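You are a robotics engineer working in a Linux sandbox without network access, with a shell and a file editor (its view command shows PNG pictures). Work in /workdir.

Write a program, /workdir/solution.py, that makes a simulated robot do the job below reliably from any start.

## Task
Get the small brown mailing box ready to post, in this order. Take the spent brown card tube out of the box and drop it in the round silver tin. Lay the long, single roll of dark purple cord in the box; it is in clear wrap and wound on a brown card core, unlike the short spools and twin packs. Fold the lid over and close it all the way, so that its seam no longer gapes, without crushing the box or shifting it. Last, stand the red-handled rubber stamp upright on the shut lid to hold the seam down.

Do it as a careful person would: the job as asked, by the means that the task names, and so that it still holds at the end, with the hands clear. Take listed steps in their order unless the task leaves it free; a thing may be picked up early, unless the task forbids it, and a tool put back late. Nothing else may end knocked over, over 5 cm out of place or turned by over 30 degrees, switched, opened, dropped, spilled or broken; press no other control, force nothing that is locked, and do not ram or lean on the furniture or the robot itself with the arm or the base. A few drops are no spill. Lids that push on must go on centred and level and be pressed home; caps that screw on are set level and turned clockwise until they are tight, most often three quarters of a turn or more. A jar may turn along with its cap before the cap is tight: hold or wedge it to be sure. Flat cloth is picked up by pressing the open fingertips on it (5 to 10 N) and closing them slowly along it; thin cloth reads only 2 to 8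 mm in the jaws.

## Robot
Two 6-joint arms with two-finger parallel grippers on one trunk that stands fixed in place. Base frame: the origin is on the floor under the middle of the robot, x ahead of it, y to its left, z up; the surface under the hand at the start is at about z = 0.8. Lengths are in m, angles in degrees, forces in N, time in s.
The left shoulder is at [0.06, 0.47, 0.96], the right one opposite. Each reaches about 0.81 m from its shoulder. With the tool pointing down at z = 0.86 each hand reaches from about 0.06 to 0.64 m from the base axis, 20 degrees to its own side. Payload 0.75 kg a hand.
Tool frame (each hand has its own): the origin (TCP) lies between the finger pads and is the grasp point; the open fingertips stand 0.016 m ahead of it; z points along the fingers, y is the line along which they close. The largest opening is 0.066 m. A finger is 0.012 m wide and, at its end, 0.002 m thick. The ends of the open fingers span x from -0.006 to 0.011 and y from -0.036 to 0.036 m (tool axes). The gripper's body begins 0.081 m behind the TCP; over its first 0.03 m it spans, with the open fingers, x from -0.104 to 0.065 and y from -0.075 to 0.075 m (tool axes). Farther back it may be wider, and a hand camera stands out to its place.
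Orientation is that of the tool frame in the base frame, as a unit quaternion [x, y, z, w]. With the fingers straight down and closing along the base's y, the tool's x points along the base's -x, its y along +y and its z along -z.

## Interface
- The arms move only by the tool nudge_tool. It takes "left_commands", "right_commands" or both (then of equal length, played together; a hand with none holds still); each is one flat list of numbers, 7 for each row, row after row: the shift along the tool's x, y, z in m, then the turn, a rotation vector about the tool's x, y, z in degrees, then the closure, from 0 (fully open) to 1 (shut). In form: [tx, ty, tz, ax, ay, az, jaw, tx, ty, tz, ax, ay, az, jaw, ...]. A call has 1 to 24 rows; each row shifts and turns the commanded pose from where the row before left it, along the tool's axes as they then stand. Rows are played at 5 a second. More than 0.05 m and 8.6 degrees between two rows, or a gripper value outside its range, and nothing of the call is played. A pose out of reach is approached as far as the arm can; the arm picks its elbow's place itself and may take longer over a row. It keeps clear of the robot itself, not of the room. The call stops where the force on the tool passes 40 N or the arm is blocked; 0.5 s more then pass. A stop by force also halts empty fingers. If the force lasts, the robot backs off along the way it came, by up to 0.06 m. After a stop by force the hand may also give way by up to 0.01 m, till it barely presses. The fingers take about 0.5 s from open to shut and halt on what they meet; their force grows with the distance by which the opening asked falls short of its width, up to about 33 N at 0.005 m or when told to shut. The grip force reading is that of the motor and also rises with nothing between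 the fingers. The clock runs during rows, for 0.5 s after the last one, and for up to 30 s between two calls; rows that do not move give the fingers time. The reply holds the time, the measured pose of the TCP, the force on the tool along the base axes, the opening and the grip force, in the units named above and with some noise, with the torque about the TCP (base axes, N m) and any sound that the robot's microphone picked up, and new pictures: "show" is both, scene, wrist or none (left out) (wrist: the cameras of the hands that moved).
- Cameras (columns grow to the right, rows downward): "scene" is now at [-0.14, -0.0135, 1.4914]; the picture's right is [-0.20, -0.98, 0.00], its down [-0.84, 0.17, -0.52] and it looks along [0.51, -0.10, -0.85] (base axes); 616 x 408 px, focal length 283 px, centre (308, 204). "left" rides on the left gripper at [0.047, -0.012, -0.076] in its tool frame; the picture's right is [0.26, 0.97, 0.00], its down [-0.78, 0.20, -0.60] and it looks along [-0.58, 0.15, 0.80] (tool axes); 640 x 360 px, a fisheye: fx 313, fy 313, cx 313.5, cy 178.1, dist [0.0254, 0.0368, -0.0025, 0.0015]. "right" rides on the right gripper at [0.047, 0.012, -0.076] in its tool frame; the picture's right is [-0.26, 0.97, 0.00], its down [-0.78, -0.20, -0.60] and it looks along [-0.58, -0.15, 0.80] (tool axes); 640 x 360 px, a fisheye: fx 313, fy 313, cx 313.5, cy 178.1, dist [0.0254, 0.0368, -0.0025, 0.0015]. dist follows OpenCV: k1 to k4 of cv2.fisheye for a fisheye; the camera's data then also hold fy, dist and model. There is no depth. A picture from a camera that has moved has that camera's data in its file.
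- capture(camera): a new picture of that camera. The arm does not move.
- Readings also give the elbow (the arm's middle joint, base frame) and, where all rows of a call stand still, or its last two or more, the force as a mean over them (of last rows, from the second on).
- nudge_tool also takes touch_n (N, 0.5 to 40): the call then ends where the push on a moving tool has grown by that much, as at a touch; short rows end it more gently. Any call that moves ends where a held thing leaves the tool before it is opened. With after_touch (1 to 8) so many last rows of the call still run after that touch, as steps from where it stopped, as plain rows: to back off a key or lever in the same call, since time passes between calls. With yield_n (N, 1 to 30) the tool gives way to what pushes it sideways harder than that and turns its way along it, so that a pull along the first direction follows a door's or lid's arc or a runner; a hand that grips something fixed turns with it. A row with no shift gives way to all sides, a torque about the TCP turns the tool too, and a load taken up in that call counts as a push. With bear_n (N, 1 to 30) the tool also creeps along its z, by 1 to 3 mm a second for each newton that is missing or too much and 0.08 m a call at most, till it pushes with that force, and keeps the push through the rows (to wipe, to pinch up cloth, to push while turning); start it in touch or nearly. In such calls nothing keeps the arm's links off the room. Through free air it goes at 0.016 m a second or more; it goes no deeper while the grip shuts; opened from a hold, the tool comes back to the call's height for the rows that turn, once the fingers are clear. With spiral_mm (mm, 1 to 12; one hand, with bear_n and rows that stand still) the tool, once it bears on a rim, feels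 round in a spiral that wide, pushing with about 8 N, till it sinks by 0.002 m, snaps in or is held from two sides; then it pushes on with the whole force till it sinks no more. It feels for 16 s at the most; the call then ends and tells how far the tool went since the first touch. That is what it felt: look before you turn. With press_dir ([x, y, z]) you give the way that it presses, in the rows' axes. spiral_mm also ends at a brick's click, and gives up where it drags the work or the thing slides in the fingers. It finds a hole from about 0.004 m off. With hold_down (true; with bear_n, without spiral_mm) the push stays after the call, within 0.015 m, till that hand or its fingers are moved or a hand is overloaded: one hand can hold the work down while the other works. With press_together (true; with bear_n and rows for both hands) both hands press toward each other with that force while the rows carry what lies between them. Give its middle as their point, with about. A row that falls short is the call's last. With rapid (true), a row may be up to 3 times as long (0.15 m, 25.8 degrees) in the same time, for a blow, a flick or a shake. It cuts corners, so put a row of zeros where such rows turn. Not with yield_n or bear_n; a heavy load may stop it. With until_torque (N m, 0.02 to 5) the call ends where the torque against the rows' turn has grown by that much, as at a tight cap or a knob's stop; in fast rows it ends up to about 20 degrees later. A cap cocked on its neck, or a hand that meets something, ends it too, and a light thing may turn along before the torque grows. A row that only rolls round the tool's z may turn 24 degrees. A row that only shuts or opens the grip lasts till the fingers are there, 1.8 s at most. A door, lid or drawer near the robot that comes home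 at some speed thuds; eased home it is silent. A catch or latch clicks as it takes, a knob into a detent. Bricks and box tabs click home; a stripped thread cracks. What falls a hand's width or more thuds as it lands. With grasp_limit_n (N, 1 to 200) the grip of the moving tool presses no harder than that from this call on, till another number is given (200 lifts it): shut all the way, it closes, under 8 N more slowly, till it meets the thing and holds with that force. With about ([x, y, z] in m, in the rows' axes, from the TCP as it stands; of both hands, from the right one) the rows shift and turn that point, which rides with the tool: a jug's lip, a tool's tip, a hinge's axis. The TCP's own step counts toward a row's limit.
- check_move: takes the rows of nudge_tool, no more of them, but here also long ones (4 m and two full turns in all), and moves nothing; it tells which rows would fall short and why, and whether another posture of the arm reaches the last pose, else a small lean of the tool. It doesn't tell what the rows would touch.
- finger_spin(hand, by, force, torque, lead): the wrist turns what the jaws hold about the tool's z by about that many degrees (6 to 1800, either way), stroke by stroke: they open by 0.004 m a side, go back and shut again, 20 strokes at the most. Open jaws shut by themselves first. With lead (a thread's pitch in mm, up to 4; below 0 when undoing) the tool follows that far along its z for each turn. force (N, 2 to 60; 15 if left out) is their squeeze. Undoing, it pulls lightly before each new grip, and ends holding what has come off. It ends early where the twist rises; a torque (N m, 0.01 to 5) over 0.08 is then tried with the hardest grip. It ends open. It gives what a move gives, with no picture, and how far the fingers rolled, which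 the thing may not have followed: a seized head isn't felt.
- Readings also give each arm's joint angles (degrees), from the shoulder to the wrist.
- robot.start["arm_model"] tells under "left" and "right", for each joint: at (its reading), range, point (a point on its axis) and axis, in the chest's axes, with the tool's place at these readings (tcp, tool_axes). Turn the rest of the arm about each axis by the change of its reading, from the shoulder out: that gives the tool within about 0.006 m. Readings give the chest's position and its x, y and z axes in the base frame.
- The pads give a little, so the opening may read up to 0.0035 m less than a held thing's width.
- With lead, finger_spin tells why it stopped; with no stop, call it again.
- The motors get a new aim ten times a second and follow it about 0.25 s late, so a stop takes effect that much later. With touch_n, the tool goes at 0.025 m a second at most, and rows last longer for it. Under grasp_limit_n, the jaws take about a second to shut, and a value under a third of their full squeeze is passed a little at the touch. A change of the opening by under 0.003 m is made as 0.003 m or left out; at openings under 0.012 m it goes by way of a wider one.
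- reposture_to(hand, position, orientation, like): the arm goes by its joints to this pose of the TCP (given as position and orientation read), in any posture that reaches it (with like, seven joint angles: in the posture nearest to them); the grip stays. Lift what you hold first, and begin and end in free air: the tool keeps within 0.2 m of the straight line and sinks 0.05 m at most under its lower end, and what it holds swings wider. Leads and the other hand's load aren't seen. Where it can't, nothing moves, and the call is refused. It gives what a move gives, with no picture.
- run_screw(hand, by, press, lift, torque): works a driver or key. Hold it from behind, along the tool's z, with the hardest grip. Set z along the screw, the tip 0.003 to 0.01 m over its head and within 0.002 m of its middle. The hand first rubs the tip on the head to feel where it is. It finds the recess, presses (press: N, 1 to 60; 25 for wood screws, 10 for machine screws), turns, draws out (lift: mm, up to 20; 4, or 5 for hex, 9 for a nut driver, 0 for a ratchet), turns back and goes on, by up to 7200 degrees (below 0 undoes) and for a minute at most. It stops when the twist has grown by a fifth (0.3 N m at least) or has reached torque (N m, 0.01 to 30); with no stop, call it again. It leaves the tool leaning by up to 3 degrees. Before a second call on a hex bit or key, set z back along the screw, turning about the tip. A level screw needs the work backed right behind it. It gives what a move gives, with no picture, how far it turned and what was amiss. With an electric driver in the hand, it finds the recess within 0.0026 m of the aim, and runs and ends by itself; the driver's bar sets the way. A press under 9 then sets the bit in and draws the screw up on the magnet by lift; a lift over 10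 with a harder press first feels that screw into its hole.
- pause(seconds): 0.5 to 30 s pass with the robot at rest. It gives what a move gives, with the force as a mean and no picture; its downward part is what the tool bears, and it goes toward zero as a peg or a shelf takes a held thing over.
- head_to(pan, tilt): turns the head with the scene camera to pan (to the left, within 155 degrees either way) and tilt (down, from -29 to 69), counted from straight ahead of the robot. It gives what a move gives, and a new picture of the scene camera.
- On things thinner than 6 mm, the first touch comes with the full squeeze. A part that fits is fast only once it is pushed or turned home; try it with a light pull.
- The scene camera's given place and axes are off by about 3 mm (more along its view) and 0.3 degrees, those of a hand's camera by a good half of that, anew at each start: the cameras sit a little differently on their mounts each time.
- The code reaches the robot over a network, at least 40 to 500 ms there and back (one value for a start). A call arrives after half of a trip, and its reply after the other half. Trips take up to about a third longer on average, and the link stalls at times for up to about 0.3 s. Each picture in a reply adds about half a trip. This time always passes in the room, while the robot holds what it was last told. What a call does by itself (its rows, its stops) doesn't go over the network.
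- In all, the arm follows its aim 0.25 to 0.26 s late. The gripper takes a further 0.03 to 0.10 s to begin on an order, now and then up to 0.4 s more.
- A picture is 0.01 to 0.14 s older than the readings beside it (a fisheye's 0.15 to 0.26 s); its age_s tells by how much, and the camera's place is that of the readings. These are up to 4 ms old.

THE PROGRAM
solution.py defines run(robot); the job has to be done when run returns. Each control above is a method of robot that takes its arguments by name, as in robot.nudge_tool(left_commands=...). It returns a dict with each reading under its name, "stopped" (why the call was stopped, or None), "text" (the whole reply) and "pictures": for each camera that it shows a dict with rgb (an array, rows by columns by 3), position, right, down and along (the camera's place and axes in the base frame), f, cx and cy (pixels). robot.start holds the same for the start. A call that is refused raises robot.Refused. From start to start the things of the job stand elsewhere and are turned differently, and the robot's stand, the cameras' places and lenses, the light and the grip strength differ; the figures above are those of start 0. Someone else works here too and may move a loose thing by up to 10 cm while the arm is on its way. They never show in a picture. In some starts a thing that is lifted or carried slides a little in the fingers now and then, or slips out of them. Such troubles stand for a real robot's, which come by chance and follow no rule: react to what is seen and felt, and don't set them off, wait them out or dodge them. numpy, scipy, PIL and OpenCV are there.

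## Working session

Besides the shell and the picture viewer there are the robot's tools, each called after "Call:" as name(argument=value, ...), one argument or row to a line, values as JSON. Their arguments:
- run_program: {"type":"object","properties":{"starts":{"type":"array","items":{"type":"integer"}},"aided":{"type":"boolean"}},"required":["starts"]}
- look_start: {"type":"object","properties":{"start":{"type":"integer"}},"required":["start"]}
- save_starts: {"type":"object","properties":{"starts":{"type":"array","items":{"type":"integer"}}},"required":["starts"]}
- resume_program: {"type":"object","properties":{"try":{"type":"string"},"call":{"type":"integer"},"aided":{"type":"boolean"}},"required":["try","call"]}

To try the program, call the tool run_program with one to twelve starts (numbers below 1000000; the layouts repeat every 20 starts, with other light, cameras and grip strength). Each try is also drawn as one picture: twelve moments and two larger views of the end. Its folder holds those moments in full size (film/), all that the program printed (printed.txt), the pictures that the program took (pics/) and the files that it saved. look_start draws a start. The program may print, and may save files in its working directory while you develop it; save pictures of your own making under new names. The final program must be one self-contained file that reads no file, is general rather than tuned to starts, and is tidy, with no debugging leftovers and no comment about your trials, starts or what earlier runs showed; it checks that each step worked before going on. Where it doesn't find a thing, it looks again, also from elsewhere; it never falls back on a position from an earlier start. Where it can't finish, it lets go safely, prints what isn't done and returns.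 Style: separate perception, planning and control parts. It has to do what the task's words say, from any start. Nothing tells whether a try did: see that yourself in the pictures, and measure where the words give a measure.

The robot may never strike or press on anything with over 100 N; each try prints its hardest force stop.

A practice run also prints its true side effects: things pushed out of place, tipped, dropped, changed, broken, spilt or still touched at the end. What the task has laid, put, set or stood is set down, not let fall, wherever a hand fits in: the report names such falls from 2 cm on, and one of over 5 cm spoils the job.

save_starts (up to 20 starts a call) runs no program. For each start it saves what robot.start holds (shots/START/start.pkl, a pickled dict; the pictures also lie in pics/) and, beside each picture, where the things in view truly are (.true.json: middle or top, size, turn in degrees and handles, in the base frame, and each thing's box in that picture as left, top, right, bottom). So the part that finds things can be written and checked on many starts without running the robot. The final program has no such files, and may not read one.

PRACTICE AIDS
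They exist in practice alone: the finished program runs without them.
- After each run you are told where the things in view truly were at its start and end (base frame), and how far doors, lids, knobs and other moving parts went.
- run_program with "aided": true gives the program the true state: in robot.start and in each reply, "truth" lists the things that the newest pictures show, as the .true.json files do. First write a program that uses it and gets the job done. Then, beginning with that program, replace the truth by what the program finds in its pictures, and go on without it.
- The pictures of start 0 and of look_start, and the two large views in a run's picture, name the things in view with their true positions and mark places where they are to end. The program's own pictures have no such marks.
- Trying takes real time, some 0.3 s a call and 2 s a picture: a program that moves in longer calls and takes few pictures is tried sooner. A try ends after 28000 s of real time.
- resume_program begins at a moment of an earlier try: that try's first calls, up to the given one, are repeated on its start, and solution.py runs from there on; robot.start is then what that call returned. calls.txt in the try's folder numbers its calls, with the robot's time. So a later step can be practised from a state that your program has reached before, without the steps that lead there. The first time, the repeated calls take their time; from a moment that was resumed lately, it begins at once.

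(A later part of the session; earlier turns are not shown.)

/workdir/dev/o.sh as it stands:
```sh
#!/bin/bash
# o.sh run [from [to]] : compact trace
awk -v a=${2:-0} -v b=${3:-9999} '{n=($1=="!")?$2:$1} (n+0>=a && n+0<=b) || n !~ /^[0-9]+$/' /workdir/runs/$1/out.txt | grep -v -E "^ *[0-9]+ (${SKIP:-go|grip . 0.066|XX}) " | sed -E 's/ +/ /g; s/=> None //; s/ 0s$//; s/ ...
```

```bash
cd /workdir; cat src/30_find.py
```

```text
# How sure the sighting is (from 0 to 1), the thing as seen, and the view's error that goes with it.
Sighting = namedtuple("Sighting", "rating thing error")


def likeness(view, thing):
    """How well, from 0 to 1, the thing's hues show within its outline and stay within it."""
    if not thing.HUES:
        return 1.0
    outside = np.ones_like(view.open)
    cv2.fillConvexPoly(outside, view.hull(np.concatenate(thing.corners())), 0)
    gaps = cv2.distanceTransform(outside, cv2.DIST_L2, 3) / view.pixels_per_metre(thing.middle())
    inner, outer = (view.logs[zone & (view.open > 0)] for zone in (gaps < 0.001, (0.003 < gaps) & (gaps < 0.022)))
    if min(len(inner), len(outer)) < 10:
        return 0.0
    around = np.median(outer[outer.sum(1) >= np.median(outer.sum(1))], axis=0)
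    inner, outer = (((logs - around) @ np.transpose(thing.HUES)).min(1).clip(0, 1) for logs in (inner, outer))
    kept, spilt = (inner > 0.75).sum(), (outer > 0.75).sum()
    return np.percentile(inner, 85) * kept / (kept + 2 * spilt + 1)


def likely_poses(view, thing, places):
    """Yield the thing in distinct poses, on the places and in its stances, the best scoring first."""
    eye, axes = view.camera()
    places = places[(unit(places - eye) @ axes[:, 2] > 0.5) & view.sees(view.project(places + 0.015 * UP))]
    size = 0.22 * (eye[2] - TABLE)
    cells = np.unique(np.round(places / [size, size, 0.01]), axis=0, return_inverse=True)[1].ravel()
    rated = []
    for group in (places[cells == cell] for cell in np.unique(cells)):
        middle = group.mean(0)
        step = thing.STEP * view.pixels_per_metre(middle)
        for height, axes in thing.STANCES:
            trial = thing.at(middle + height * UP, axes)
            shifts = view.project(trial.middle() + group - middle) - view.project(trial.middle())
            scores = Outline(view, trial, 2 * step).scores(view, shifts, 0.7 + 0.8 * step)
            rated.append((scores.max(), trial.at(group[scores.argmax()] + height * UP, axes)))
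    best = []
    for _, trial in sorted(rated, key=lambda rating: -rating[0]):
        if all(np.linalg.norm(trial.middle() - other.middle()) > 0.015
               or abs(trial.axes[:, 2] @ other.axes[:, 2]) < 0.7 for other in best):
            best.append(trial)
            yield trial


def best_sighting(sightings):
    return max(sightings, key=lambda sighting: sighting.rating, default=Sighting(0.0, None, None))


def find(view, bench, kind, centre, reach):
    """Search the view for a thing of that kind up to reach from centre."""
    thing = bench.get(kind) or kind(centre)
    view = view.suited_to(thing, bench.others(kind))
    places = np.insert(grid(reach, kind.STEP) + centre[:2], 2, TABLE, axis=1)
    places = places[(WORK_AREA[0] < places[:, :2]).all(1) & (places[:, :2] < WORK_AREA[1]).all(1)]
    places[:, 2] = bench.floor(places, kind)
    error, sightings = view.error, []
    for trial in list(itertools.islice(filter(bench.admits, likely_poses(view, thing, places)), 6)):
        view.error = error
        trial.spread = np.array([0.01, 0.01, 0.0005, 0.5, 0.5, 15, 10])[:len(trial.state)]
        rating = Fit(view, trial).refine() * likeness(view, trial) * bench.admits(trial)
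        rating *= min(1, support(view, trial, 0.8) + 0.4)
        surprise = np.linalg.norm(trial.middle()[:2] - centre[:2]) + 0.15 * abs(trial.axes[2, 2] - thing.axes[2, 2])
        sightings.append(Sighting(rating - 0.3 * surprise, trial, view.error))
    return best_sighting(sightings)


def align(view, bench, kind, reach, rolls=(0,)):
    """Find the hand's error from a thing that is taken to be in its place.

    The thing may seem to lie up to reach off, and the hand may be rolled by any of rolls.
    """
    view = view.suited_to(bench[kind], bench.others(kind))
    error, sightings = view.error, []
    for roll in rolls:
        view.error, trial = error, copy.deepcopy(bench[kind])
        trial.spread = np.array([0.001, 0.001, 0, 0, 0, 2, 8])[:len(trial.state)]
        fit = Fit(view, trial)
        view.error = error + np.eye(6)[5] * roll
        fit.slide(reach)
        sightings.append(Sighting(fit.refine(), trial, view.error))
    return best_sighting(sightings)


def find_in_hand(view, load):
    """Fit the load, whose pose is given in the tool frame, to its hand's view."""
    view, sightings = view.from_tool().suited_to(load), []
    for pitch, shift in itertools.product(load.PITCHES, (0, -0.015, 0.015)):
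        trial = load.at(*chained((np.array([shift, 0, 0]), rotation([0, pitch, 0])), load.pose()))
        trial.spread = np.array([0.008, 0.002, 0.004, 2, 1 + max(load.PITCHES) / 7, 4])
        fit = Fit(view, trial)
        fit.slide(0.006)
        rating = fit.refine() * likeness(view, trial)
        surprise = degrees_between(trial.pose()[1], load.pose()[1]) / 300
        sightings.append(Sighting(rating - surprise - 4 * np.linalg.norm(trial.middle() - load.middle()), trial, None))
    return best_sighting(sightings)
```

```bash
cd /workdir; cat src/40_plan.py
```

```text
# ======================================================================== planning

HOVER = 0.04          # how far back from a grasp the hand takes its last look
HEADROOM = 0.026      # how far over a rim a load hangs before it is lowered
TIP = np.array([0.003, 0.0, 0.018])
EYE, GAZE = np.array([0.047, 0.0, -0.076]), np.array([-0.434, 0.0, 0.901])
BODY = np.concatenate([edge_points(cuboid((-0.028, 0.028), (-0.075, 0.075), (-0.111, -0.081)), 9),
                       edge_points(cuboid((-0.104, 0), (-0.028, 0.028), (-0.111, -0.081)), 6),
                       edge_points(cuboid((0.028, 0.065), (-0.034, 0.034), (-0.111, -0.07)), 4),
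                       lathe([(0.045, -z) for z in np.arange(0.12, 0.26, 0.02)], 12)])

# The attitudes of the tool that are tried, and what each costs for leaning oddly.
ANGLES = cuboid(range(-180, 180, 15), range(-54, 67, 8), range(-24, 25, 8))
ATTITUDES = np.array([attitude(*angles) for angles in ANGLES])
ODDNESS = abs(ANGLES[:, 1] - 18) / 16 + abs(ANGLES[:, 2]) / 7

# Where a thing is to go: the spot under its middle, the ways that its z may point (None for any),
# the shifts from there at which it may be let go, the rim to pass over, the thing that the spot is in or on,
# and the way out from there for each metre of height.
Goal = namedtuple("Goal", "spot ways shifts rim landmark exit", defaults=(UP,))
Transfer = namedtuple("Transfer", "cost arm grasp release goal")


class Kinematics:
    """An arm as waist, shoulder, elbow and a wrist whose three axes meet."""

    FLANGE = np.array([[0.0, 0.0, 1.0], [0.0, 1.0, 0.0], [-1.0, 0.0, 0.0]])
    LOW, HIGH = np.array([-150, -150, 28, -120, 12, -160]), np.array([150, -14, 150, 120, 118, 160])

    def __init__(self, start, side):
        model = start["arm_model"][side]
        shoulder, elbow, wrist = np.array(model["point"])[[1, 3, 5]]
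        self.shoulder = shoulder + start["chest position"]
        self.upper, self.fore = np.linalg.norm(elbow - shoulder), np.linalg.norm(wrist - elbow)
        self.hand = np.linalg.norm(model["tcp"] - wrist)

    def joints(self, pose):
        """The joint angles for a pose, or for arrays of positions and axes."""
        a, b = self.upper, self.fore
        x, y, z = (pose[0] - self.hand * pose[1][..., 2] - self.shoulder).T
        far = np.sqrt(x * x + y * y + z * z).clip(0.05, a + b - 0.001)
        waist = np.arctan2(y, x)
        rise = np.arctan2(z, np.hypot(x, y)) + np.arccos((a * a + far * far - b * b) / (2 * a * far))
        bend = np.arccos((far * far - a * a - b * b) / (2 * a * b))
        fore = Rotation.from_euler("ZY", np.transpose([waist, bend - rise])).inv().as_matrix()
        wrist = np.moveaxis(fore @ pose[1] @ self.FLANGE.T, (-2, -1), (0, 1))
        return np.degrees([waist, -rise, bend, np.arctan2(wrist[1, 0], -wrist[2, 0]),
                           np.arccos(wrist[0, 0].clip(-1, 1)), np.arctan2(wrist[0, 1], wrist[0, 2])]).T

    def pose(self, joints):
        upper = turn("ZY", joints[:2])
        fore = upper @ rotation([0, joints[2], 0])
        axes = fore @ turn("XYX", joints[3:]) @ self.FLANGE
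        return self.shoulder + self.upper * upper[:, 0] + self.fore * fore[:, 0] + self.hand * axes[:, 2], axes

    def strain(self, *poses):
        """What the worst of the poses costs for a twisted wrist and for joints near the end of their range."""
        joints = np.array([self.joints(pose) for pose in poses])
        room = np.minimum(joints - self.LOW, self.HIGH - joints).min(-1)
        cost = 0.7 * (12 - room).clip(0) + abs(joints[..., 3]) / 40 + abs(joints[..., 5]) / 45
        return np.where(room < 0, np.inf, cost).max(0)

    def sweep(self, start, end, step):
        """Poses on the way that the joints take from start to end, each kept in its range."""
        first, last = self.joints(start), self.joints(end).clip(self.LOW, self.HIGH)
        count = max(len(between(start, end, step, 7)), int(abs(last - first).max() / 6))
        return [self.pose(joints) for joints in np.linspace(first, last, count + 1)[1:]]


def hand_points(width, load=None):
    """Points all over the hand and over its load, in the tool frame."""
    blocks = load.blocks() if load else []
    return np.concatenate([*finger_points(width), BODY]
                          + [placed(pose, edge_points(cuboid(*zip(low, high)), 5)) for pose, low, high in blocks])


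class Room:
    """How far each place over the bench is from the nearest of some blocks, up to FAR."""

    CELL, UNIT, FAR = 0.002, 0.0002, 0.035
    CORNER, LAST = np.array([0.1, -0.64, TABLE - 0.01]), np.array([240, 640, 135])

    def __init__(self, blocks):
        self.gaps = np.full(self.LAST + 1, self.FAR / self.UNIT, np.uint8)
        for (position, axes), low, high in blocks:
            corners = placed((position, axes), cuboid(*zip(low, high)))
            span = tuple(map(slice, self.cells(corners.min(0) - self.FAR), self.cells(corners.max(0) + self.FAR) + 1))
            lines = [first + self.CELL * cells for first, cells in zip(self.CORNER - position, np.ogrid[span])]
            squares = 0
            for axis, least, most in zip(axes.T, low, high):
                along = sum(np.float32(line * share) for line, share in zip(lines, axis) if abs(share) > 1e-4)
                squares = squares + np.maximum(least - along, along - most).clip(0) ** 2
            self.gaps[span] = np.minimum(self.gaps[span], np.sqrt(squares) / self.UNIT)

    def cells(self, points):
        return np.rint((points - self.CORNER) / self.CELL).astype(int).clip(0, self.LAST)

    def clearance(self, pose, points):
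        """The least distance of the tool's points from the blocks."""
        return self.gaps[tuple(self.cells(placed(pose, points)).T)].min() * self.UNIT

    def risk(self, poses, points, margin=0.011):
        """What it costs that the tool comes nearer to the blocks than the margin."""
        gap = np.inf
        for pose in poses:
            gap = min(gap, self.clearance(pose, points))
            if gap < 0.001:
                return np.inf
        return 16 * max(0, 1 - gap / margin) ** 1.5


def ranked(costs, surcharge, bound, count=1):
    """The cheapest options under the bound as (total cost, index); the slow surcharge is asked sparingly."""
    best = []
    for index in np.argsort(costs):
        if costs[index] >= (best[-1][0] if len(best) == count else bound):
            break
        total = costs[index] + surcharge(index)
        if total < bound:
            best = sorted(best + [(total, index)])[:count]
    return best


def route(kinematics, start, goal, points, room, step, margin=0.025):
    """The direct or else the lowest way to the goal that keeps the margin, or else the clearest."""
    ends = [(pose[0], room.clearance(pose, points) - 0.003) for pose in (start, goal)]

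    def shortfall(pose):
        wanted = min(margin, *(gap + 0.3 * np.linalg.norm(pose[0] - position) for position, gap in ends))
        return wanted - room.clearance(pose, points)

    def way(height, step):
        up, over = (kinematics.sweep(pose, moved(pose, UP * max(height - pose[0][2], 0)), 1)[-1]
                    for pose in (start, goal))
        return between(start, up, step, 7) + [up] + kinematics.sweep(up, over, step) + between(over, goal, step, 7)

    options = []
    for height in min(start[0][2], goal[0][2]) + np.arange(0, 0.24, 0.015):
        options.append((max(map(shortfall, way(height, 0.012))), height))
        if options[-1][0] <= 0:
            break
    return way(min(options)[1], step)


def viewpoint(arm, bench, point, tool, distance):
    """A pose, with axes near the given ones, whose camera looks at the point from that far; or None."""
    tools = np.concatenate([[tool], ATTITUDES[(ANGLES[:, 2] == 0) & (ANGLES[:, 1] > -20)]])
    positions = point - tools @ (EYE + distance * GAZE)
    turns = np.degrees(Rotation.from_matrix(tools @ tool.T).magnitude())
    flatness = np.degrees(np.arccos(-(tools @ GAZE)[:, 2]))
    costs = arm.kinematics.strain((positions, tools)) + turns / 10 + (flatness - 46).clip(0) / 4
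    points, room = hand_points(arm.OPEN, arm.load), Room(bench.blocks(type(arm.load)))
    screens = bench[Box].blocks() if Box in bench else []

    def surcharge(index):
        pose = positions[index], tools[index]
        return room.risk([pose], points, 0.03) + 15 * screened(placed(pose, EYE), point[None], screens)[0]

    return next(((positions[index], tools[index]) for _, index in ranked(costs, surcharge, 50)), None)


def heading(tool):
    """The yaw of the tool's attitude."""
    return bearing(-tool[:, 0])


def lowest_tip(tools, width):
    """How far the lower fingertip is above the TCP."""
    return (tools[..., 2, :] @ cuboid((-0.002, 0.007), (-width / 2, width / 2), [0.017]).T).min(-1)


def backed(pose, distance):
    return moved(pose, -distance * pose[1][..., 2])


def in_hand(grasp, thing):
    """The thing in the tool frame, as the closing fingers will centre and turn it."""
    position, axes = chained(inverse(grasp), thing.pose())
    handle = placed((position, axes), thing.handle()) * [1, 0, 1]
    axes = swing(axes[:, 2], unit(axes[:, 2] * [1, 0, 1])) @ axes
    return thing.at(handle - axes @ thing.handle(), axes)


def plan_grasps(arm, bench, room, thing, count):
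    """The cheapest poses in which to close the fingers on the thing, as (cost, pose)."""
    axis, handle = thing.pose()[1][:, 2], placed(thing.pose(), thing.handle())
    tools = turn("Z", [bearing(axis) * (abs(axis[2]) < 0.9)]) @ ATTITUDES
    square = abs(tools[:, :, 1] @ axis) < np.sin(np.radians(thing.SKEW))
    tools, oddness = (np.repeat(values[square], len(thing.SHALLOWS), 0) for values in (tools, ODDNESS))
    shallows = np.resize(thing.SHALLOWS, len(tools))
    poses = handle - shallows[:, None] * tools[:, :, 2], tools
    costs = oddness + 250 * shallows + arm.kinematics.strain(poses, backed(poses, HOVER), moved(poses, 0.05 * UP))
    costs[poses[0][:, 2] + lowest_tip(tools, thing.OPENING) < bench.floor(handle, type(thing)) + 0.001] = np.inf
    points = hand_points(thing.OPENING)

    def surcharge(index):
        pose = poses[0][index], tools[index]
        return room.risk([pose, backed(pose, HOVER / 2), backed(pose, HOVER), moved(pose, 0.03 * UP)], points)

    return [(cost, (poses[0][index], tools[index])) for cost, index in ranked(costs, surcharge, 30, count)]


def over_rim(release, load, goal):
    """The pose over the release in which the load hangs clear of the goal's rim."""
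    bottom = placed(release, np.concatenate(load.corners()))[:, 2].min()
    return moved(release, goal.exit * (goal.rim + HEADROOM - bottom))


def plan_release(arm, room, load, goal, width, near=None):
    """The cheapest pose, if possible with axes near the given ones, in which to let go of the load."""
    tools, costs = ATTITUDES, ODDNESS
    if near is not None:
        tools = np.concatenate([[near], tools])
        costs = np.r_[0, costs] / 2 + np.degrees(Rotation.from_matrix(tools @ near.T).magnitude()) / 5
    if goal.ways is not None:
        axes = tools @ load.pose()[1][:, 2]
        wanted = goal.ways[(axes @ goal.ways.T).argmax(1)]
        close = (axes * wanted).sum(1) > np.cos(np.radians(10))
        tools, costs = (swing(axes, wanted) @ tools)[close], costs[close]
    corners = tools @ np.concatenate(load.corners()).T
    bottoms = np.minimum(corners[:, 2].min(1), lowest_tip(tools, width) - 0.001)
    positions = goal.spot - np.c_[(corners.min(2) + corners.max(2))[:, :2] / 2, bottoms]
    positions = np.concatenate([positions + shift for shift in goal.shifts])
    tools = np.concatenate([tools] * len(goal.shifts))
    rise = goal.exit * (goal.rim + HEADROOM - goal.spot[2])
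    costs = (np.concatenate([costs + shift @ shift / 0.012 ** 2 for shift in goal.shifts])
             + arm.kinematics.strain((positions, tools), (positions + rise, tools)))
    points = hand_points(width + load.SLACK)

    def surcharge(index):
        return room.risk([(positions[index] + rise * share, tools[index]) for share in (0, 0.3, 0.6, 1)], points)

    return next(((cost, (positions[index], tools[index])) for cost, index in ranked(costs, surcharge, 30)),
                (np.inf, None))


def plan_transfer(arms, bench, room, thing, goal):
    """The cheapest way for one arm to take the thing to the goal."""
    best = Transfer(np.inf, None, None, None, goal)
    for arm in arms:
        for cost, grasp in plan_grasps(arm, bench, room, thing, 60):
            if cost < best.cost:
                extra, release = plan_release(arm, room, in_hand(grasp, thing), goal, thing.WIDTH)
                if cost + extra < best.cost:
                    best = Transfer(cost + extra, arm, grasp, release, goal)
    return best


def free_spots(bench, kind, near):
    """Bare spots on the bench, apart from each other, the nearest to a point first."""
    spots = np.insert(grid(0.3, 0.02) + [0.3, near[1]], 2, TABLE, axis=1)
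    taken = np.concatenate([edge_points(corners, 8) for thing in bench.others(kind) for corners in thing.corners()])
    chosen = []
    for spot in sorted(spots[abs(spots[:, 0] - 0.34) < 0.09], key=lambda spot: np.linalg.norm(spot - near)):
        if (all(np.linalg.norm(spot - other) > 0.09 for other in chosen)
                and np.linalg.norm((taken - spot)[:, :2], axis=1).min() > 0.07):
            chosen.append(spot)
            yield spot


def on_bench(spot, axes):
    return Goal(spot, axes[None, :, 2], np.zeros((1, 3)), TABLE, None)


def plan_move(arms, bench, thing, goal):
    """The transfer to the goal or, if that is awkward, to a stop on the bench from which it is easier."""
    room = Room(bench.blocks(type(thing)))
    best = plan_transfer(arms, bench, room, thing, goal)
    bound = best.cost - 6
    if bound > 12:
        for spot in itertools.islice(free_spots(bench, type(thing), thing.middle()), 4):
            for height, axes in thing.stops():
                onward = plan_transfer(arms, bench, room, thing.at(spot + height * UP, axes), goal)
                if onward.cost < bound:
                    first = plan_transfer(arms, bench, room, thing, on_bench(spot, axes))
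                    if max(first.cost, onward.cost) < bound:
                        best, bound = first, max(first.cost, onward.cost)
            if bound < 12:
                break
    return best


def plan_fold(arms, bench):
    """An arm, and the poses in which its shut fingertips push the lid over and ease it home."""
    box = bench[Box]
    angles = np.r_[np.arange(box.angle + 20, 12, -5), np.arange(10, -1, -0.6)]
    tips = np.array([placed(box.opened(angle).lid(), [0.088, 0, 0.001]) for angle in angles])
    level = ANGLES[:, 2] == 0
    tools, points = ATTITUDES[level], hand_points(0)
    points = points[points[:, 2] < -0.035]
    stages = [(tip, Room(bench.blocks(Box) + box.opened(min(angle, box.angle)).blocks()))
              for tip, angle in zip(tips[::3], angles[::3])]

    def surcharge(index):
        tool = tools[index]
        return max(room.risk([(tip - tool @ TIP, tool)], points, 0.015) for tip, room in stages)

    options = []
    for arm in arms:
        costs = ODDNESS[level] + arm.kinematics.strain(*((tip - tools @ TIP, tools) for tip, _ in stages))
        options += [(cost, arm, tools[index]) for cost, index in ranked(costs, surcharge, 30)]
    if not options:
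        return None, []
    _, arm, tool = min(options, key=lambda option: option[0])
    return arm, [(tip - tool @ TIP, tool) for tip in tips]
```

```bash
cd /workdir; cat src/50_control.py
```

```text
# ======================================================================== control


class Slipped(Exception):
    """The load has left the fingers."""


class Arm:
    """One arm, moved by the true pose of its tool; load is what it holds, in the tool frame.

    Each joint has to be led by its PLAY in the way that it moves; sag is what it falls short by
    beyond that, and offsets are what the pictures show its reading to be off by.
    """

    PLAY = np.array([0.15, 0.4, 0.48, 0.22, 0.25, 0.2])
    OPEN = 0.066

    def __init__(self, robot, side):
        self.robot, self.side, self.reply, self.load = robot, side, robot.start, None
        self.kinematics = Kinematics(robot.start, side)
        self.offsets, self.sag, self.way = np.zeros(6), np.zeros(6), np.zeros(6)
        self.aim = self.kinematics.joints(self.reading())
        self.jaw = float(np.clip(1 - self.width() / self.OPEN, 0, 1))
        self.home = np.array([0.22, np.copysign(0.45, self.kinematics.shoulder[1]), 1.05]), attitude(0)

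    def width(self):
        return self.reply[f"{self.side}_width"]

    def reading(self):
        return (np.array(self.reply[f"{self.side}_position"]),
                Rotation.from_quat(self.reply[f"{self.side}_orientation"]).as_matrix())

    def joints(self):
        return self.kinematics.joints(self.reading()) + self.offsets

    def pose(self):
        return self.kinematics.pose(self.joints())

    def holds(self, thing):
        return thing.WIDTHS[0] < self.width() < thing.WIDTHS[1]

    def lead(self, pose):
        """How far the aim has to be ahead of the joints; the shoulder's load and friction grow with the reach."""
        reach = np.linalg.norm((backed(pose, self.kinematics.hand)[0] - self.kinematics.shoulder)[:2])
        return self.sag + self.PLAY * self.way + np.eye(6)[1] * (0.9 - reach * (3.2 - 1.6 * self.way[1]))

    def play(self, rows, **options):
        """Play one call; returns whether it ran to its end."""
        commands = {f"{self.side}_commands": np.ravel([[*row, self.jaw] for row in rows]).astype(float).tolist()}
        self.reply = self.robot.nudge_tool(**commands, **{"show": "none", **options})
        stopped = self.reply["stopped"]
        if stopped:
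            self.aim = self.kinematics.joints(self.reading())
        elif "bear_n" in options:
            self.way = np.clip((self.kinematics.joints(moved(self.pose(), -0.005 * UP)) - self.joints()) / 0.15, -1, 1)
            self.aim = self.kinematics.joints(self.reading()) + self.lead(self.pose())
        if self.load and stopped:
            self.reply = self.robot.pause(seconds=1.0)
        if self.load and not self.holds(self.load):
            raise Slipped
        return not stopped

    def wait(self, rows=1, **options):
        return self.play(np.zeros((rows, 6)), **options)

    def follow(self, poses, free=True):
        """Go through the poses, a row each; returns whether nothing stopped it.

        At the end of a move through free air the arm learns its sag.
        """
        joints, aim, rows = self.joints(), self.kinematics.pose(self.aim), []
        for pose in poses:
            goal = self.kinematics.joints(pose)
            self.way = np.clip(self.way + (goal - joints) / 0.15, -1, 1)
            joints, self.aim = goal, goal - self.offsets + self.lead(pose)
            for position, axes in between(aim, self.kinematics.pose(self.aim), 0.049, 8.4):
                rows.append([*(position - aim[0]) @ aim[1], *rotation_vector(aim[1].T @ axes)])
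                aim = position, axes
        if not all(self.play(rows[first:first + 24]) for first in range(0, len(rows), 24)):
            return False
        if free:
            self.sag = np.clip(self.sag + 0.7 * (joints - self.joints()), -2, 2)
        return True

    def go(self, pose, step=0.008):
        return self.follow(between(self.pose(), pose, step, 4))

    def settle(self, pose, tolerance=0.002):
        """Go to the pose, and make up for what the soft joints fall short by."""
        for _ in range(3):
            if np.linalg.norm(self.pose()[0] - pose[0]) < tolerance:
                break
            if not self.go(pose, 0.006):
                return False
        return True

    def feel_floor(self, floor):
        """Sink till a fingertip touches the floor, and correct the offsets by that; returns whether it did."""
        def gap():
            return self.pose()[0][2] + lowest_tip(self.pose()[1], self.width()) - floor

        self.bear_down(gap() + 0.012, 3)
        if gap() > 0.016:
            return False
        self.offsets = self.offsets + self.kinematics.joints(moved(self.pose(), -gap() * UP)) - self.joints()
        return True

    def rise(self, height, way=UP):
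        return self.follow(self.kinematics.sweep(self.pose(), moved(self.pose(), height * way), 0.008))

    def bear_down(self, depth, force):
        """Sink by feel, by the depth and a little more at most, and press with the force."""
        self.wait(min(int(depth / 0.0032) + 4, 24), bear_n=force, press_dir=(-UP @ self.pose()[1]).tolist())

    def grip(self, width, force=15.0):
        jaw = float(np.clip(1 - width / self.OPEN, 0, 1))
        if jaw != self.jaw:
            self.jaw = jaw
            self.wait(2, grasp_limit_n=force)

    def span(self):
        """How wide the load may be between the fingers once it rests."""
        return max(self.width(), self.load.WIDTH)

    def let_go(self):
        width, self.load = self.span() + self.load.SLACK, None
        self.grip(width)

    def look(self, spread):
        """The view of the hand's camera, in which the joints' offsets may be off by the spread."""
        self.wait(show="wrist")
        picture = self.reply["pictures"][self.side]
        view = HandView(picture, self.kinematics, self.reading(), self.offsets, self.width())
        view.spread = spread
        return view
```

```bash
cd /workdir; cat src/60_job.py
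```

```text
# ======================================================================== the job

# How far the joints' offsets may be off: before any look, after one elsewhere, and after one close by.
UNKNOWN = np.array([1.2, 1.2, 1.5, 2.0, 2.0, 3.0])
ROUGH = np.array([0.4, 0.4, 0.4, 1.0, 1.0, 1.0])
FINE = np.array([0.15, 0.15, 0.15, 0.3, 0.3, 0.3])
SEEN = 0.5            # the least rating of a sighting that is believed
SHUT = 2.5            # the most that the lid's angle may measure when it is shut


class Unfinished(Exception):
    """The job can't go on."""


def in_tin(bench):
    spot = np.r_[bench[Tin].state[:2], TABLE + Tin.FLOOR]
    return Goal(spot, None, np.outer([0.005, 0.011, 0.017, 0.035], UP), TABLE + Tin.HEIGHT, Tin)


def in_box(bench):
    """The hand goes in and out at a slant, to get under the flap of the open lid."""
    position, (ahead, across, _) = bench[Box].pose()[0], bench[Box].pose()[1].T
    return Goal(position + (Box.FLOOR + 0.002) * UP, np.outer([1, -1], across),
                np.outer(np.arange(-0.012, 0.007, 0.002), ahead), TABLE + Box.HEIGHT, Box, UP + 0.3 * ahead)


def on_lid(bench):
    spot = placed(bench[Box].opened(0).lid(), [0.069, 0, 0.001])
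    return Goal(spot, UP[None], np.zeros((1, 3)), spot[2], Box)


def arrived(bench, thing, goal):
    """Whether the thing rests, pointing as it should, in or on the goal's landmark."""
    corners, axis = np.concatenate(thing.corners()), thing.pose()[1][:, 2]
    if goal.rim > goal.spot[2]:
        return bench[goal.landmark].inset(corners).min() > -0.006 and corners[:, 2].max() < goal.rim + 0.003
    return np.linalg.norm((thing.middle() - goal.spot)[:2]) < 0.02 and (goal.ways @ axis).max() > 0.98


class Job:
    def __init__(self, robot):
        self.robot, self.bench, self.calibrations = robot, Bench(), {}
        self.arms = [Arm(robot, side) for side in ("left", "right")]
        self.steps = [("drop the card tube in the tin", lambda: self.deliver(Tube, in_tin)),
                      ("lay the roll of cord in the box", lambda: self.deliver(Roll, in_box)),
                      ("close the lid", self.shut_lid),
                      ("stand the stamp on the lid", lambda: self.deliver(Stamp, on_lid))]

    # ---------------------------------------------------------------- getting about

    def travel(self, arm, goal):
        for other in self.arms:
            if other is not arm and goal is not arm.home:
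                self.park(other)
        points, room = hand_points(arm.width(), arm.load), Room(self.bench.blocks(type(arm.load)))
        for _ in range(3):
            if arm.follow(route(arm.kinematics, arm.pose(), goal, points, room, 0.015 if arm.load else 0.03)):
                return
        raise Unfinished(f"the {arm.side} arm is blocked")

    def park(self, arm):
        if np.linalg.norm(arm.pose()[0] - arm.home[0]) > 0.06:
            self.travel(arm, arm.home)

    def nearest_arm(self, point):
        """The arm that holds something or else the one nearest to the point, and easy axes for its tool there."""
        arm = min(self.arms, key=lambda arm: (not arm.load, np.linalg.norm(point - arm.kinematics.shoulder)))
        return arm, attitude(bearing(point - arm.kinematics.shoulder), 15)

    # ---------------------------------------------------------------- looking

    def look_at(self, arm, point, tool, distance, spread):
        pose = viewpoint(arm, self.bench, point, tool, distance)
        if pose:
            self.travel(arm, pose)
            if not arm.load:
                arm.grip(arm.OPEN)
        return self.look(arm, spread)

    def look(self, arm, spread):
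        """The hand's view; it also shows where the hand's load is now."""
        view = arm.look(spread)
        if arm.load:
            sighting = find_in_hand(view, arm.load)
            if sighting.rating > 0.35:
                arm.load = sighting.thing
            self.bench[type(arm.load)] = arm.load.at(*chained(arm.pose(), arm.load.pose()))
        return view

    def overview(self, pan=0, tilt=52):
        return View(self.robot.head_to(pan=pan, tilt=tilt)["pictures"]["scene"])

    def further_views(self, near, small):
        """Views from the head, unless the thing is small, and from the hands over all of the bench."""
        for pan, tilt in () if small else ((0, 52), (25, 42), (-25, 42)):
            for arm in self.arms:
                self.park(arm)
            yield self.overview(pan, tilt)
        spots = [near, *cuboid((0.28, 0.44), np.arange(-0.4, 0.41, 0.16), [TABLE + 0.02])]
        for spot in sorted(spots, key=lambda spot: np.linalg.norm(spot - near)):
            arm, tool = self.nearest_arm(spot)
            if not arm.load:
                yield self.look_at(arm, spot, attitude(heading(tool), -10), 0.28, FINE)

    def search(self, kind):
        """Put the thing on the bench wherever it seems to be, and yield each time, till no view is left."""
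        near = self.bench[kind].middle() if kind in self.bench else np.r_[WORK_AREA.mean(0), TABLE]
        for view in self.further_views(near, kind is Tube):
            sighting = find(view, self.bench, kind, near, 1.0)
            if sighting.rating > SEEN:
                self.bench[kind] = sighting.thing
                yield
        raise Unfinished(f"the {kind.NAME} is nowhere to be seen")

    def survey(self):
        for arm in self.arms:
            self.park(arm)
        view, middle = self.overview(), np.r_[WORK_AREA.mean(0), TABLE]
        for kind in (Box, Tin, Stamp, Roll):
            sighting = find(view, self.bench, kind, middle, 1.0)
            if sighting.rating > SEEN:
                self.bench[kind] = sighting.thing
            else:
                next(self.search(kind))
        self.bench[Tube] = Tube(placed(self.bench[Box].pose(), UP * (Box.FLOOR + Tube.LENGTH / 2)))

    def has_moved(self, kind):
        """Whether the head's camera finds the box or the tin in a new place; if so, the bench is updated."""
        before = self.bench[kind]
        sighting = find(self.overview(), self.bench, kind, before.middle(), 0.03)
        if sighting.rating < SEEN:
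            next(self.search(kind))
        elif np.linalg.norm(np.mean(sighting.thing.corners()[0] - before.corners()[0], 0)) > 0.004:
            self.bench[kind] = before.at(*sighting.thing.pose())
        return self.bench[kind] is not before

    def calibrate(self, arm):
        """Look at the box from the hand and from the head, which gives the arm's offsets and the lid's angle."""
        hints = self.search(Box)
        for _ in range(6):
            point, across = self.bench[Box].middle() + 0.015 * UP, self.bench[Box].pose()[1][:, 1] * -arm.home[0][1]
            view = self.look_at(arm, point, attitude(bearing(across), 20), 0.28, UNKNOWN)
            if self.has_moved(Box):
                continue
            sighting = align(view, self.bench, Box, 0.03, (-8, -4, 0, 4, 8))
            if sighting.rating > SEEN:
                self.bench[Box] = sighting.thing
                arm.offsets = self.calibrations[arm] = sighting.error
                return
            next(hints)
        raise Unfinished("the mailing box can't be made out")

    def still_there(self, arm, view, kind, tolerance):
        """Whether the hand's view shows the thing about where it was; if so, it corrects the arm's offsets."""
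        sighting = align(view, self.bench, kind, 0.015)
        there = sighting.rating > SEEN and np.linalg.norm(view.tool(sighting.error)[0] - view.tool()[0]) < tolerance
        if there:
            arm.offsets = view.error = sighting.error
        return there

    def in_place(self, arm, view, kind):
        """Whether the box or the tin is where it was, as the hand's view or else the head shows it."""
        return self.still_there(arm, view, kind, 0.012) or not self.has_moved(kind)

    def inspect(self, arm, kind, tool):
        """Find a portable thing from close by; returns the arm that saw it."""
        hints = self.search(kind)
        while True:
            if arm not in self.calibrations:
                self.calibrate(arm)
            arm.offsets = self.calibrations[arm]
            point = self.bench[kind].middle()
            holder = self.bench.holder(point)
            target = self.bench[holder or kind].middle()
            view = self.look_at(arm, target, attitude(heading(tool), kind.LEAN), 0.23 if holder is Box else 0.19, ROUGH)
            if holder:
                self.in_place(arm, view, holder)
            view.spread = FINE / 3
            sighting = find(view, self.bench, kind, point, 0.13)
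            if sighting.rating > SEEN:
                self.bench[kind] = sighting.thing
                return arm
            next(hints)
            arm, tool = self.nearest_arm(self.bench[kind].middle())

    # ---------------------------------------------------------------- handling

    def pick(self, arm, kind, grasp, tolerance):
        """Take the thing, unless it has gone from its place; returns whether the hand has it."""
        thing, hover = self.bench[kind], backed(grasp, HOVER)
        arm.grip(thing.OPENING)
        self.travel(arm, hover)
        if not (arm.settle(hover, 0.004) and self.still_there(arm, self.look(arm, ROUGH), kind, tolerance)):
            return False
        if self.close_in(arm, grasp, self.bench.floor(thing.middle(), kind)):
            arm.grip(0, thing.SQUEEZE)
            if arm.holds(thing):
                arm.load = in_hand(arm.pose(), thing)
                arm.rise(0.025)
                return True
            arm.grip(thing.OPENING)
        arm.go(hover)
        return False

    @staticmethod
    def close_in(arm, grasp, floor):
        """Bring the open fingers to the grasp; where that is low over the bench, they feel for it first."""
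        if not arm.settle(backed(grasp, HOVER / 2 + 0.005)):
            return False
        if floor > TABLE or grasp[0][2] + lowest_tip(grasp[1], arm.width()) > TABLE + 0.014:
            return arm.settle(grasp)
        return arm.go(moved(grasp, 0.008 * UP)) and arm.feel_floor(TABLE) and arm.go(grasp)

    def put(self, arm, goal_on, tool):
        """Set the load down at the goal and let go of it; returns whether that could be done."""
        kind = type(arm.load)
        for _ in range(5):
            goal, room = goal_on(self.bench), Room(self.bench.blocks(kind))
            _, release = plan_release(arm, room, arm.load, goal, arm.span(), tool)
            if not release:
                return False
            self.travel(arm, over_rim(release, arm.load, goal))
            view, tool = self.look(arm, ROUGH), release[1]
            if goal.landmark and not self.in_place(arm, view, goal.landmark):
                continue
            _, release = plan_release(arm, room, arm.load, goal, arm.span(), tool)
            if release and degrees_between(tool, release[1]) < 12 and self.lower(arm, release, goal):
                self.bench[kind] = arm.load.at(*chained(arm.pose(), arm.load.pose()))
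                arm.let_go()
                arm.rise(goal.rim - goal.spot[2] + 0.04, goal.exit)
                return True
        return False

    def lower(self, arm, release, goal):
        """Bring the load down to the release; if it meets something on the way, go back up."""
        hover = over_rim(release, arm.load, goal)
        done = arm.settle(hover, 0.005) and arm.settle(moved(hover, -0.012 * goal.exit))
        if goal.rim > goal.spot[2]:
            done = done and arm.go(release, 0.005)
        elif done:
            arm.bear_down(arm.pose()[0][2] - release[0][2] + 0.008, 3)
        if done and arm.pose()[0][2] - release[0][2] < 0.015:
            return True
        arm.go(hover)
        return False

    def put_aside(self, arm):
        """Set the load down on a bare spot of the bench, the way up that it is best held."""
        thing = arm.load.at(*chained(arm.pose(), arm.load.pose()))
        for spot in itertools.islice(free_spots(self.bench, type(thing), thing.middle()), 4):
            for _, axes in sorted(thing.STANCES, key=lambda stance: -stance[1][:, 2] @ thing.axes[:, 2])[:1]:
                if self.put(arm, lambda bench: on_bench(spot, axes), arm.pose()[1]):
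                    return
        raise Unfinished(f"there is no room to set the {thing.NAME} down")

    def note_slip(self, arm):
        """Expect the load on whatever is under the hand, and take the hand away from it."""
        kind, point = type(arm.load), placed(arm.pose(), arm.load.middle())
        height, axes = kind.STANCES[0]
        self.bench[kind], arm.load = kind(np.r_[point[:2], self.bench.floor(point, kind) + height], axes), None
        arm.rise(0.05)

    # ---------------------------------------------------------------- the steps

    def deliver(self, kind, goal_on):
        """Bring a thing to its goal, from wherever it is or gets to, till a look shows it there."""
        plan = plan_transfer(self.arms, self.bench, Room(self.bench.blocks(kind)), self.bench[kind], goal_on(self.bench))
        arm, tool = (plan.arm, plan.grasp[1]) if plan.arm else self.nearest_arm(self.bench[kind].middle())
        for attempt in range(14):
            viewer = self.inspect(arm, kind, tool)
            goal = goal_on(self.bench)
            if arrived(self.bench, self.bench[kind], goal):
                return
            plan = plan_move(self.arms, self.bench, self.bench[kind], goal)
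            if not plan.arm:
                raise Unfinished(f"no hand can get at the {kind.NAME}")
            arm, tool = plan.arm, plan.grasp[1]
            try:
                if arm is viewer and self.pick(arm, kind, plan.grasp, 0.008 + 0.001 * attempt):
                    arm.offsets, tool = self.calibrations[arm], plan.release[1]
                    if not self.put(arm, goal_on if plan.goal is goal else lambda bench: plan.goal, tool):
                        self.put_aside(arm)
            except Slipped:
                self.note_slip(arm)
        raise Unfinished(f"the {kind.NAME} would not get to its place")

    def shut_lid(self):
        """Fold the lid over with a fingertip and press it home, till a look shows it shut."""
        for force in (4, 6, 8):
            arm, stroke = plan_fold(self.arms, self.bench)
            if not arm:
                raise Unfinished("no hand can get at the lid")
            arm.grip(0, 5)
            self.travel(arm, stroke[0])
            if arm.follow(stroke, free=False):
                arm.bear_down(0.006, force)
            self.bench[Box] = self.bench[Box].opened(0)
            arm.rise(0.04)
            self.calibrate(arm)
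            if self.bench[Box].angle < SHUT:
                return
        raise Unfinished("the lid would not shut")

    def do(self):
        self.survey()
        while self.steps:
            self.steps[0][1]()
            self.steps.pop(0)

    def withdraw(self):
        """Leave both hands empty and clear of the things."""
        for arm in self.arms:
            try:
                if arm.load:
                    self.put_aside(arm)
            except Slipped:
                self.note_slip(arm)
            except Unfinished:
                arm.bear_down(0.06, 3)
                arm.let_go()
                arm.rise(0.06)
        for arm in self.arms:
            self.park(arm)


def run(robot):
    job = Job(robot)
    for stage in (job.do, job.withdraw):
        try:
            stage()
        except (Unfinished, Slipped, robot.Refused) as trouble:
            print(f"Stopped: {trouble}.")
    print("Not done: " + "; ".join(name for name, _ in job.steps) + "." if job.steps else "The box is ready to post.")
```

```bash
cd /workdir; ls runs/017_start25; SKIP='go|grip \w+ 0.066|travel' bash dev/o.sh 017_start25 | cut -c1-220 | head -150; cd dev; python3 hist.py all 017_start25 | cut -c1-200 | head -80
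```

```text
calls.txt
film
film.png
log.pkl
out.txt
pics
printed.txt
solution.py
 3 find => S(.96 Box[.3823 .0948] yaw .8 lid 110.4) 1s
 3 find => S(.91 Tin[.4038 -.0938 .8] z[-0 -0 1])
 3 find => S(.89 Stamp[.2938 -.189 .8] z[-0 0 1]) 6s
 3 find => S(.86 Roll[.4245 .2627 .8151] z[1 -0 -0]) 1s
 6 find => S(1.00 Box[.3824 .0948] yaw .7 lid 110.5)
 6 has_moved Box => False
 6 align => S(.94 Box[.3824 .0948] yaw -1.2 lid 111.1) d[-5 -4 -2] e[-.9 -.2 .5 -.1 -.3 -.3] 1s
 8 align => S(.70 Box[.3824 .095] yaw -1.5 lid 111.1) d[-0 1 1] e[-1 -.3 .5 .3 0 -.3]
 8 find => S(.88 Tube[.3137 .1556 .8115] z[1 -.04 0]) d[-0 -0 -0] e[-1 -.2 .5 .3 0 -.3] 1s
 8 plan_move => T(29.4 L ([.304 .156 .817] <-2,58,0>) -> ([.401 -.089 .867] <-60,34,0>) Tin) 42s
 9 grip L .038 at [.3881 .1222 .9595] w.038 F[-2 2 0]
 14 settle L ([.27 .157 .839] <-2,58,0>) .004 => True at [.271 .1551 .8466] w.038 F[-4 8 4]
 15 align => S(.25 Tube[.314 .1552 .8115] z[1 .05 0]) d[-4 3 -5] e[-1.3 -.2 .9 -.6 -.9 .4]
 15 pick L Tube ([.304 .156 .817] <-2,58,0>) .008 => False
 18 find => S(.14 Tube[.3324 .1795 .8115] z[.56 .83 -0]) d[0 -0 0] e[-.9 -.2 .5 -.1 -.3 -.3] 1s
 20 find => S(.71 Tube[.3833 .0902 .825] z[0 -0 1]) d[0 -0 0] e[-.9 -.2 .5 -0 -.4 -.3] 2s
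 22 align => S(.88 Box[.3826 .0945] yaw -1.6 lid 113.5) d[-0 2 6] e[-.8 -.7 .4 .1 .4 -.4]
 22 find => S(.66 Tube[.3831 .0946 .8251] z[0 0 1]) d[0 0 -0] e[-.8 -.7 .4 .1 .4 -.4] 1s
 22 plan_move => T(9.3 R ([.385 .088 .845] <105,42,0>) -> ([.407 -.091 .86] <45,10,0>) Tin) 4s
 26 find => S(.88 Box[.3825 .0944] yaw .7 lid 110.7)
 26 has_moved Box => False
 26 align => S(.85 Box[.3829 .0955] yaw 3.0 lid 110.0) d[-3 -3 2] e[.4 -2 3 -.6 -2.6 -6.2] 1s
 28 align => S(.95 Box[.3835 .096] yaw 4.4 lid 109.6) d[-2 1 -1] e[.7 -2 3.2 -.7 -2.8 -7.2]
 28 find => S(.85 Tube[.3839 .0961 .825] z[.01 0 1]) d[0 -0 -0] e[.7 -2 3.2 -.7 -2.8 -7.2] 1s
 28 plan_move => T(11.0 L ([.384 .096 .837] <-75,18,-16>) -> ([.403 -.091 .856] <-75,34,0>) Tin) 4s
 31 align => S(.86 Box[.3829 .0952] yaw -.1 lid 114.0) d[1 4 6] e[-.5 -.7 .3 -.1 .4 -.8]
 31 find => S(.65 Tube[.3845 .0954 .825] z[0 0 1]) d[-0 -0 -0] e[-.5 -.7 .3 -.1 .4 -.8] 1s
 31 plan_move => T(10.2 L ([.385 .095 .837] <-90,18,-8>) -> ([.403 -.091 .856] <-75,34,0>) Tin) 3s
 32 grip L .038 at [.387 .1199 .9788] w.038 F[6 -6 3]
 36 settle L ([.39 .108 .875] <-90,18,-8>) .004 => True at [.3865 .1091 .8766] w.038 F[-7 6 4]
 37 align => S(.88 Tube[.3842 .096 .825] z[0 0 1]) d[-0 -2 -6] e[-.7 -0 .4 -.2 -.3 -1.3]
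 40 settle L ([.388 .103 .861] <-90,18,-8>) => True at [.3858 .1041 .8639] w.038 F[-0 -0 -6]
 43 settle L ([.385 .095 .837] <-90,18,-8>) => True at [.3814 .0984 .8372] w.038 F[-11 10 3]
 44 grip L 0 6.000 at [.3825 .0969 .8368] w.023 F[-12 10 1]
 45 rise L .025 => True at [.3806 .0979 .8629] w.023 F[-0 0 -8]
 45 pick L Tube ([.385 .095 .837] <-90,18,-8>) .011 => True
 47 find_in_hand Tube[.0022 -0 .0114] z[-.3 0 -.95] => S(.99 Tube[.0014 -.0001 .0103] z[-.3 .02 -.95]) 1s
 47 align => S(.64 Tin[.4037 -.0936 .8] z[-0 -0 1]) d[2 0 0] e[-1.1 -.2 .5 1 -.6 .4]
 50 settle L ([.403 -.089 .909] <-75,34,0>) .005 => True at [.3996 -.0859 .9061] w.023 F[-3 1 -6]
 53 settle L ([.403 -.089 .897] <-75,34,0>) => True at [.4005 -.0854 .8935] w.023 F[2 -1 5]
 54 lower L ([.403 -.089 .872] <-75,34,0>) => True
 55 grip L .035 at [.3986 -.0829 .8671] w.035 F[5 -6 1]
 56 rise L .086 [0 0 1] => True at [.3983 -.085 .9537] w.035 F[-0 1 -7]
 56 put L <-75,34,0> => True 1s
 59 align => S(.83 Tin[.4036 -.0936 .8] z[-0 -0 1]) d[2 1 -0] e[-.9 -.1 .5 .4 -.4 -.6]
 59 find => S(.82 Tube[.4021 -.0947 .8249] z[-0 -0 1]) d[0 -0 0] e[-.9 -.1 .5 .4 -.4 -.6] 1s
 61 find => S(.66 Roll[.4287 .2629 .8149] z[1 -.01 -0]) d[0 -0 0] e[-.9 -.2 .5 -.1 -.3 -.3] 1s
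 61 plan_move => T(8.9 L ([.429 .263 .821] <0,-6,0>) -> ([.382 .095 .827] <-88,-6,-8>) Box)
 65 settle L ([.434 .263 .861] <0,-6,0>) .004 => True at [.4251 .266 .8607] w.066 F[-9 4 2]
 66 align => S(.85 Roll[.4291 .2629 .8149] z[1 -.01 -0]) d[-2 -0 4] e[-1 -.7 .5 -.1 .4 -.3]
 69 settle L ([.432 .263 .846] <0,-6,0>) => True at [.4264 .266 .8474] w.066 F[-4 2 3]
 71 bear_down L .025 3 at [.4211 .2669 .8199] w.066 F[5 -1 12]
 71 feel_floor L .800 => True at [.4211 .2669 .8177] w.066 F[5 -1 12]
 73 grip L 0 12.000 at [.4325 .2603 .8223] w.044 F[-11 6 -0]
 74 rise L .025 => True at [.4331 .2601 .8468] w.044 F[2 -1 -8]
 74 pick L Roll ([.429 .263 .821] <0,-6,0>) .008 => True
! 75 stopped in row 17 (L hand): the held thing L the tool; the commanded pose is now the measured one ['heard: thud']
 77 rise L .050 => True at [.4367 .1711 .9954] w.000 F[-18 14 -7]
 77 note_slip L
 80 find => S(.17 Roll[.5601 .2048 .8152] z[-.98 .18 -0]) d[-0 0 0] e[-.9 -.2 .5 -.1 -.3 -.3] 2s
 82 find => S(.49 Roll[.6052 .217 .8152] z[.83 .56 -0]) 1s
 83 find => S(.40 Roll[.5627 .2222 .8152] z[-.61 .79 -0]) 1s
 84 find => S(.58 Roll[.6045 .2193 .8152] z[.84 .55 -0]) 1s
 86 find => S(.51 Roll[.5798 .1977 .8151] z[-.97 .24 0]) d[0 -0 0] e[-.9 -.2 .5 -.1 -.3 -.3] 2s
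 86 plan_move => T(inf None None -> None Box) 4s
Stopped: no hand can get at the roll of cord.
Not done: lay the roll of cord in the box; close the lid; stand the stamp on the lid.
017_start25 43-44 tube [387 99 827 -93 9] | 44-45 tube [385 100 852 -93 10] | 45-46 tube [412 -85 886 -75 14] | 47-48 tube [409 -87 892 -73 15] | 48-49 tube [410 -86 895 -73 15] | 50-51 tube [411 -84 
```

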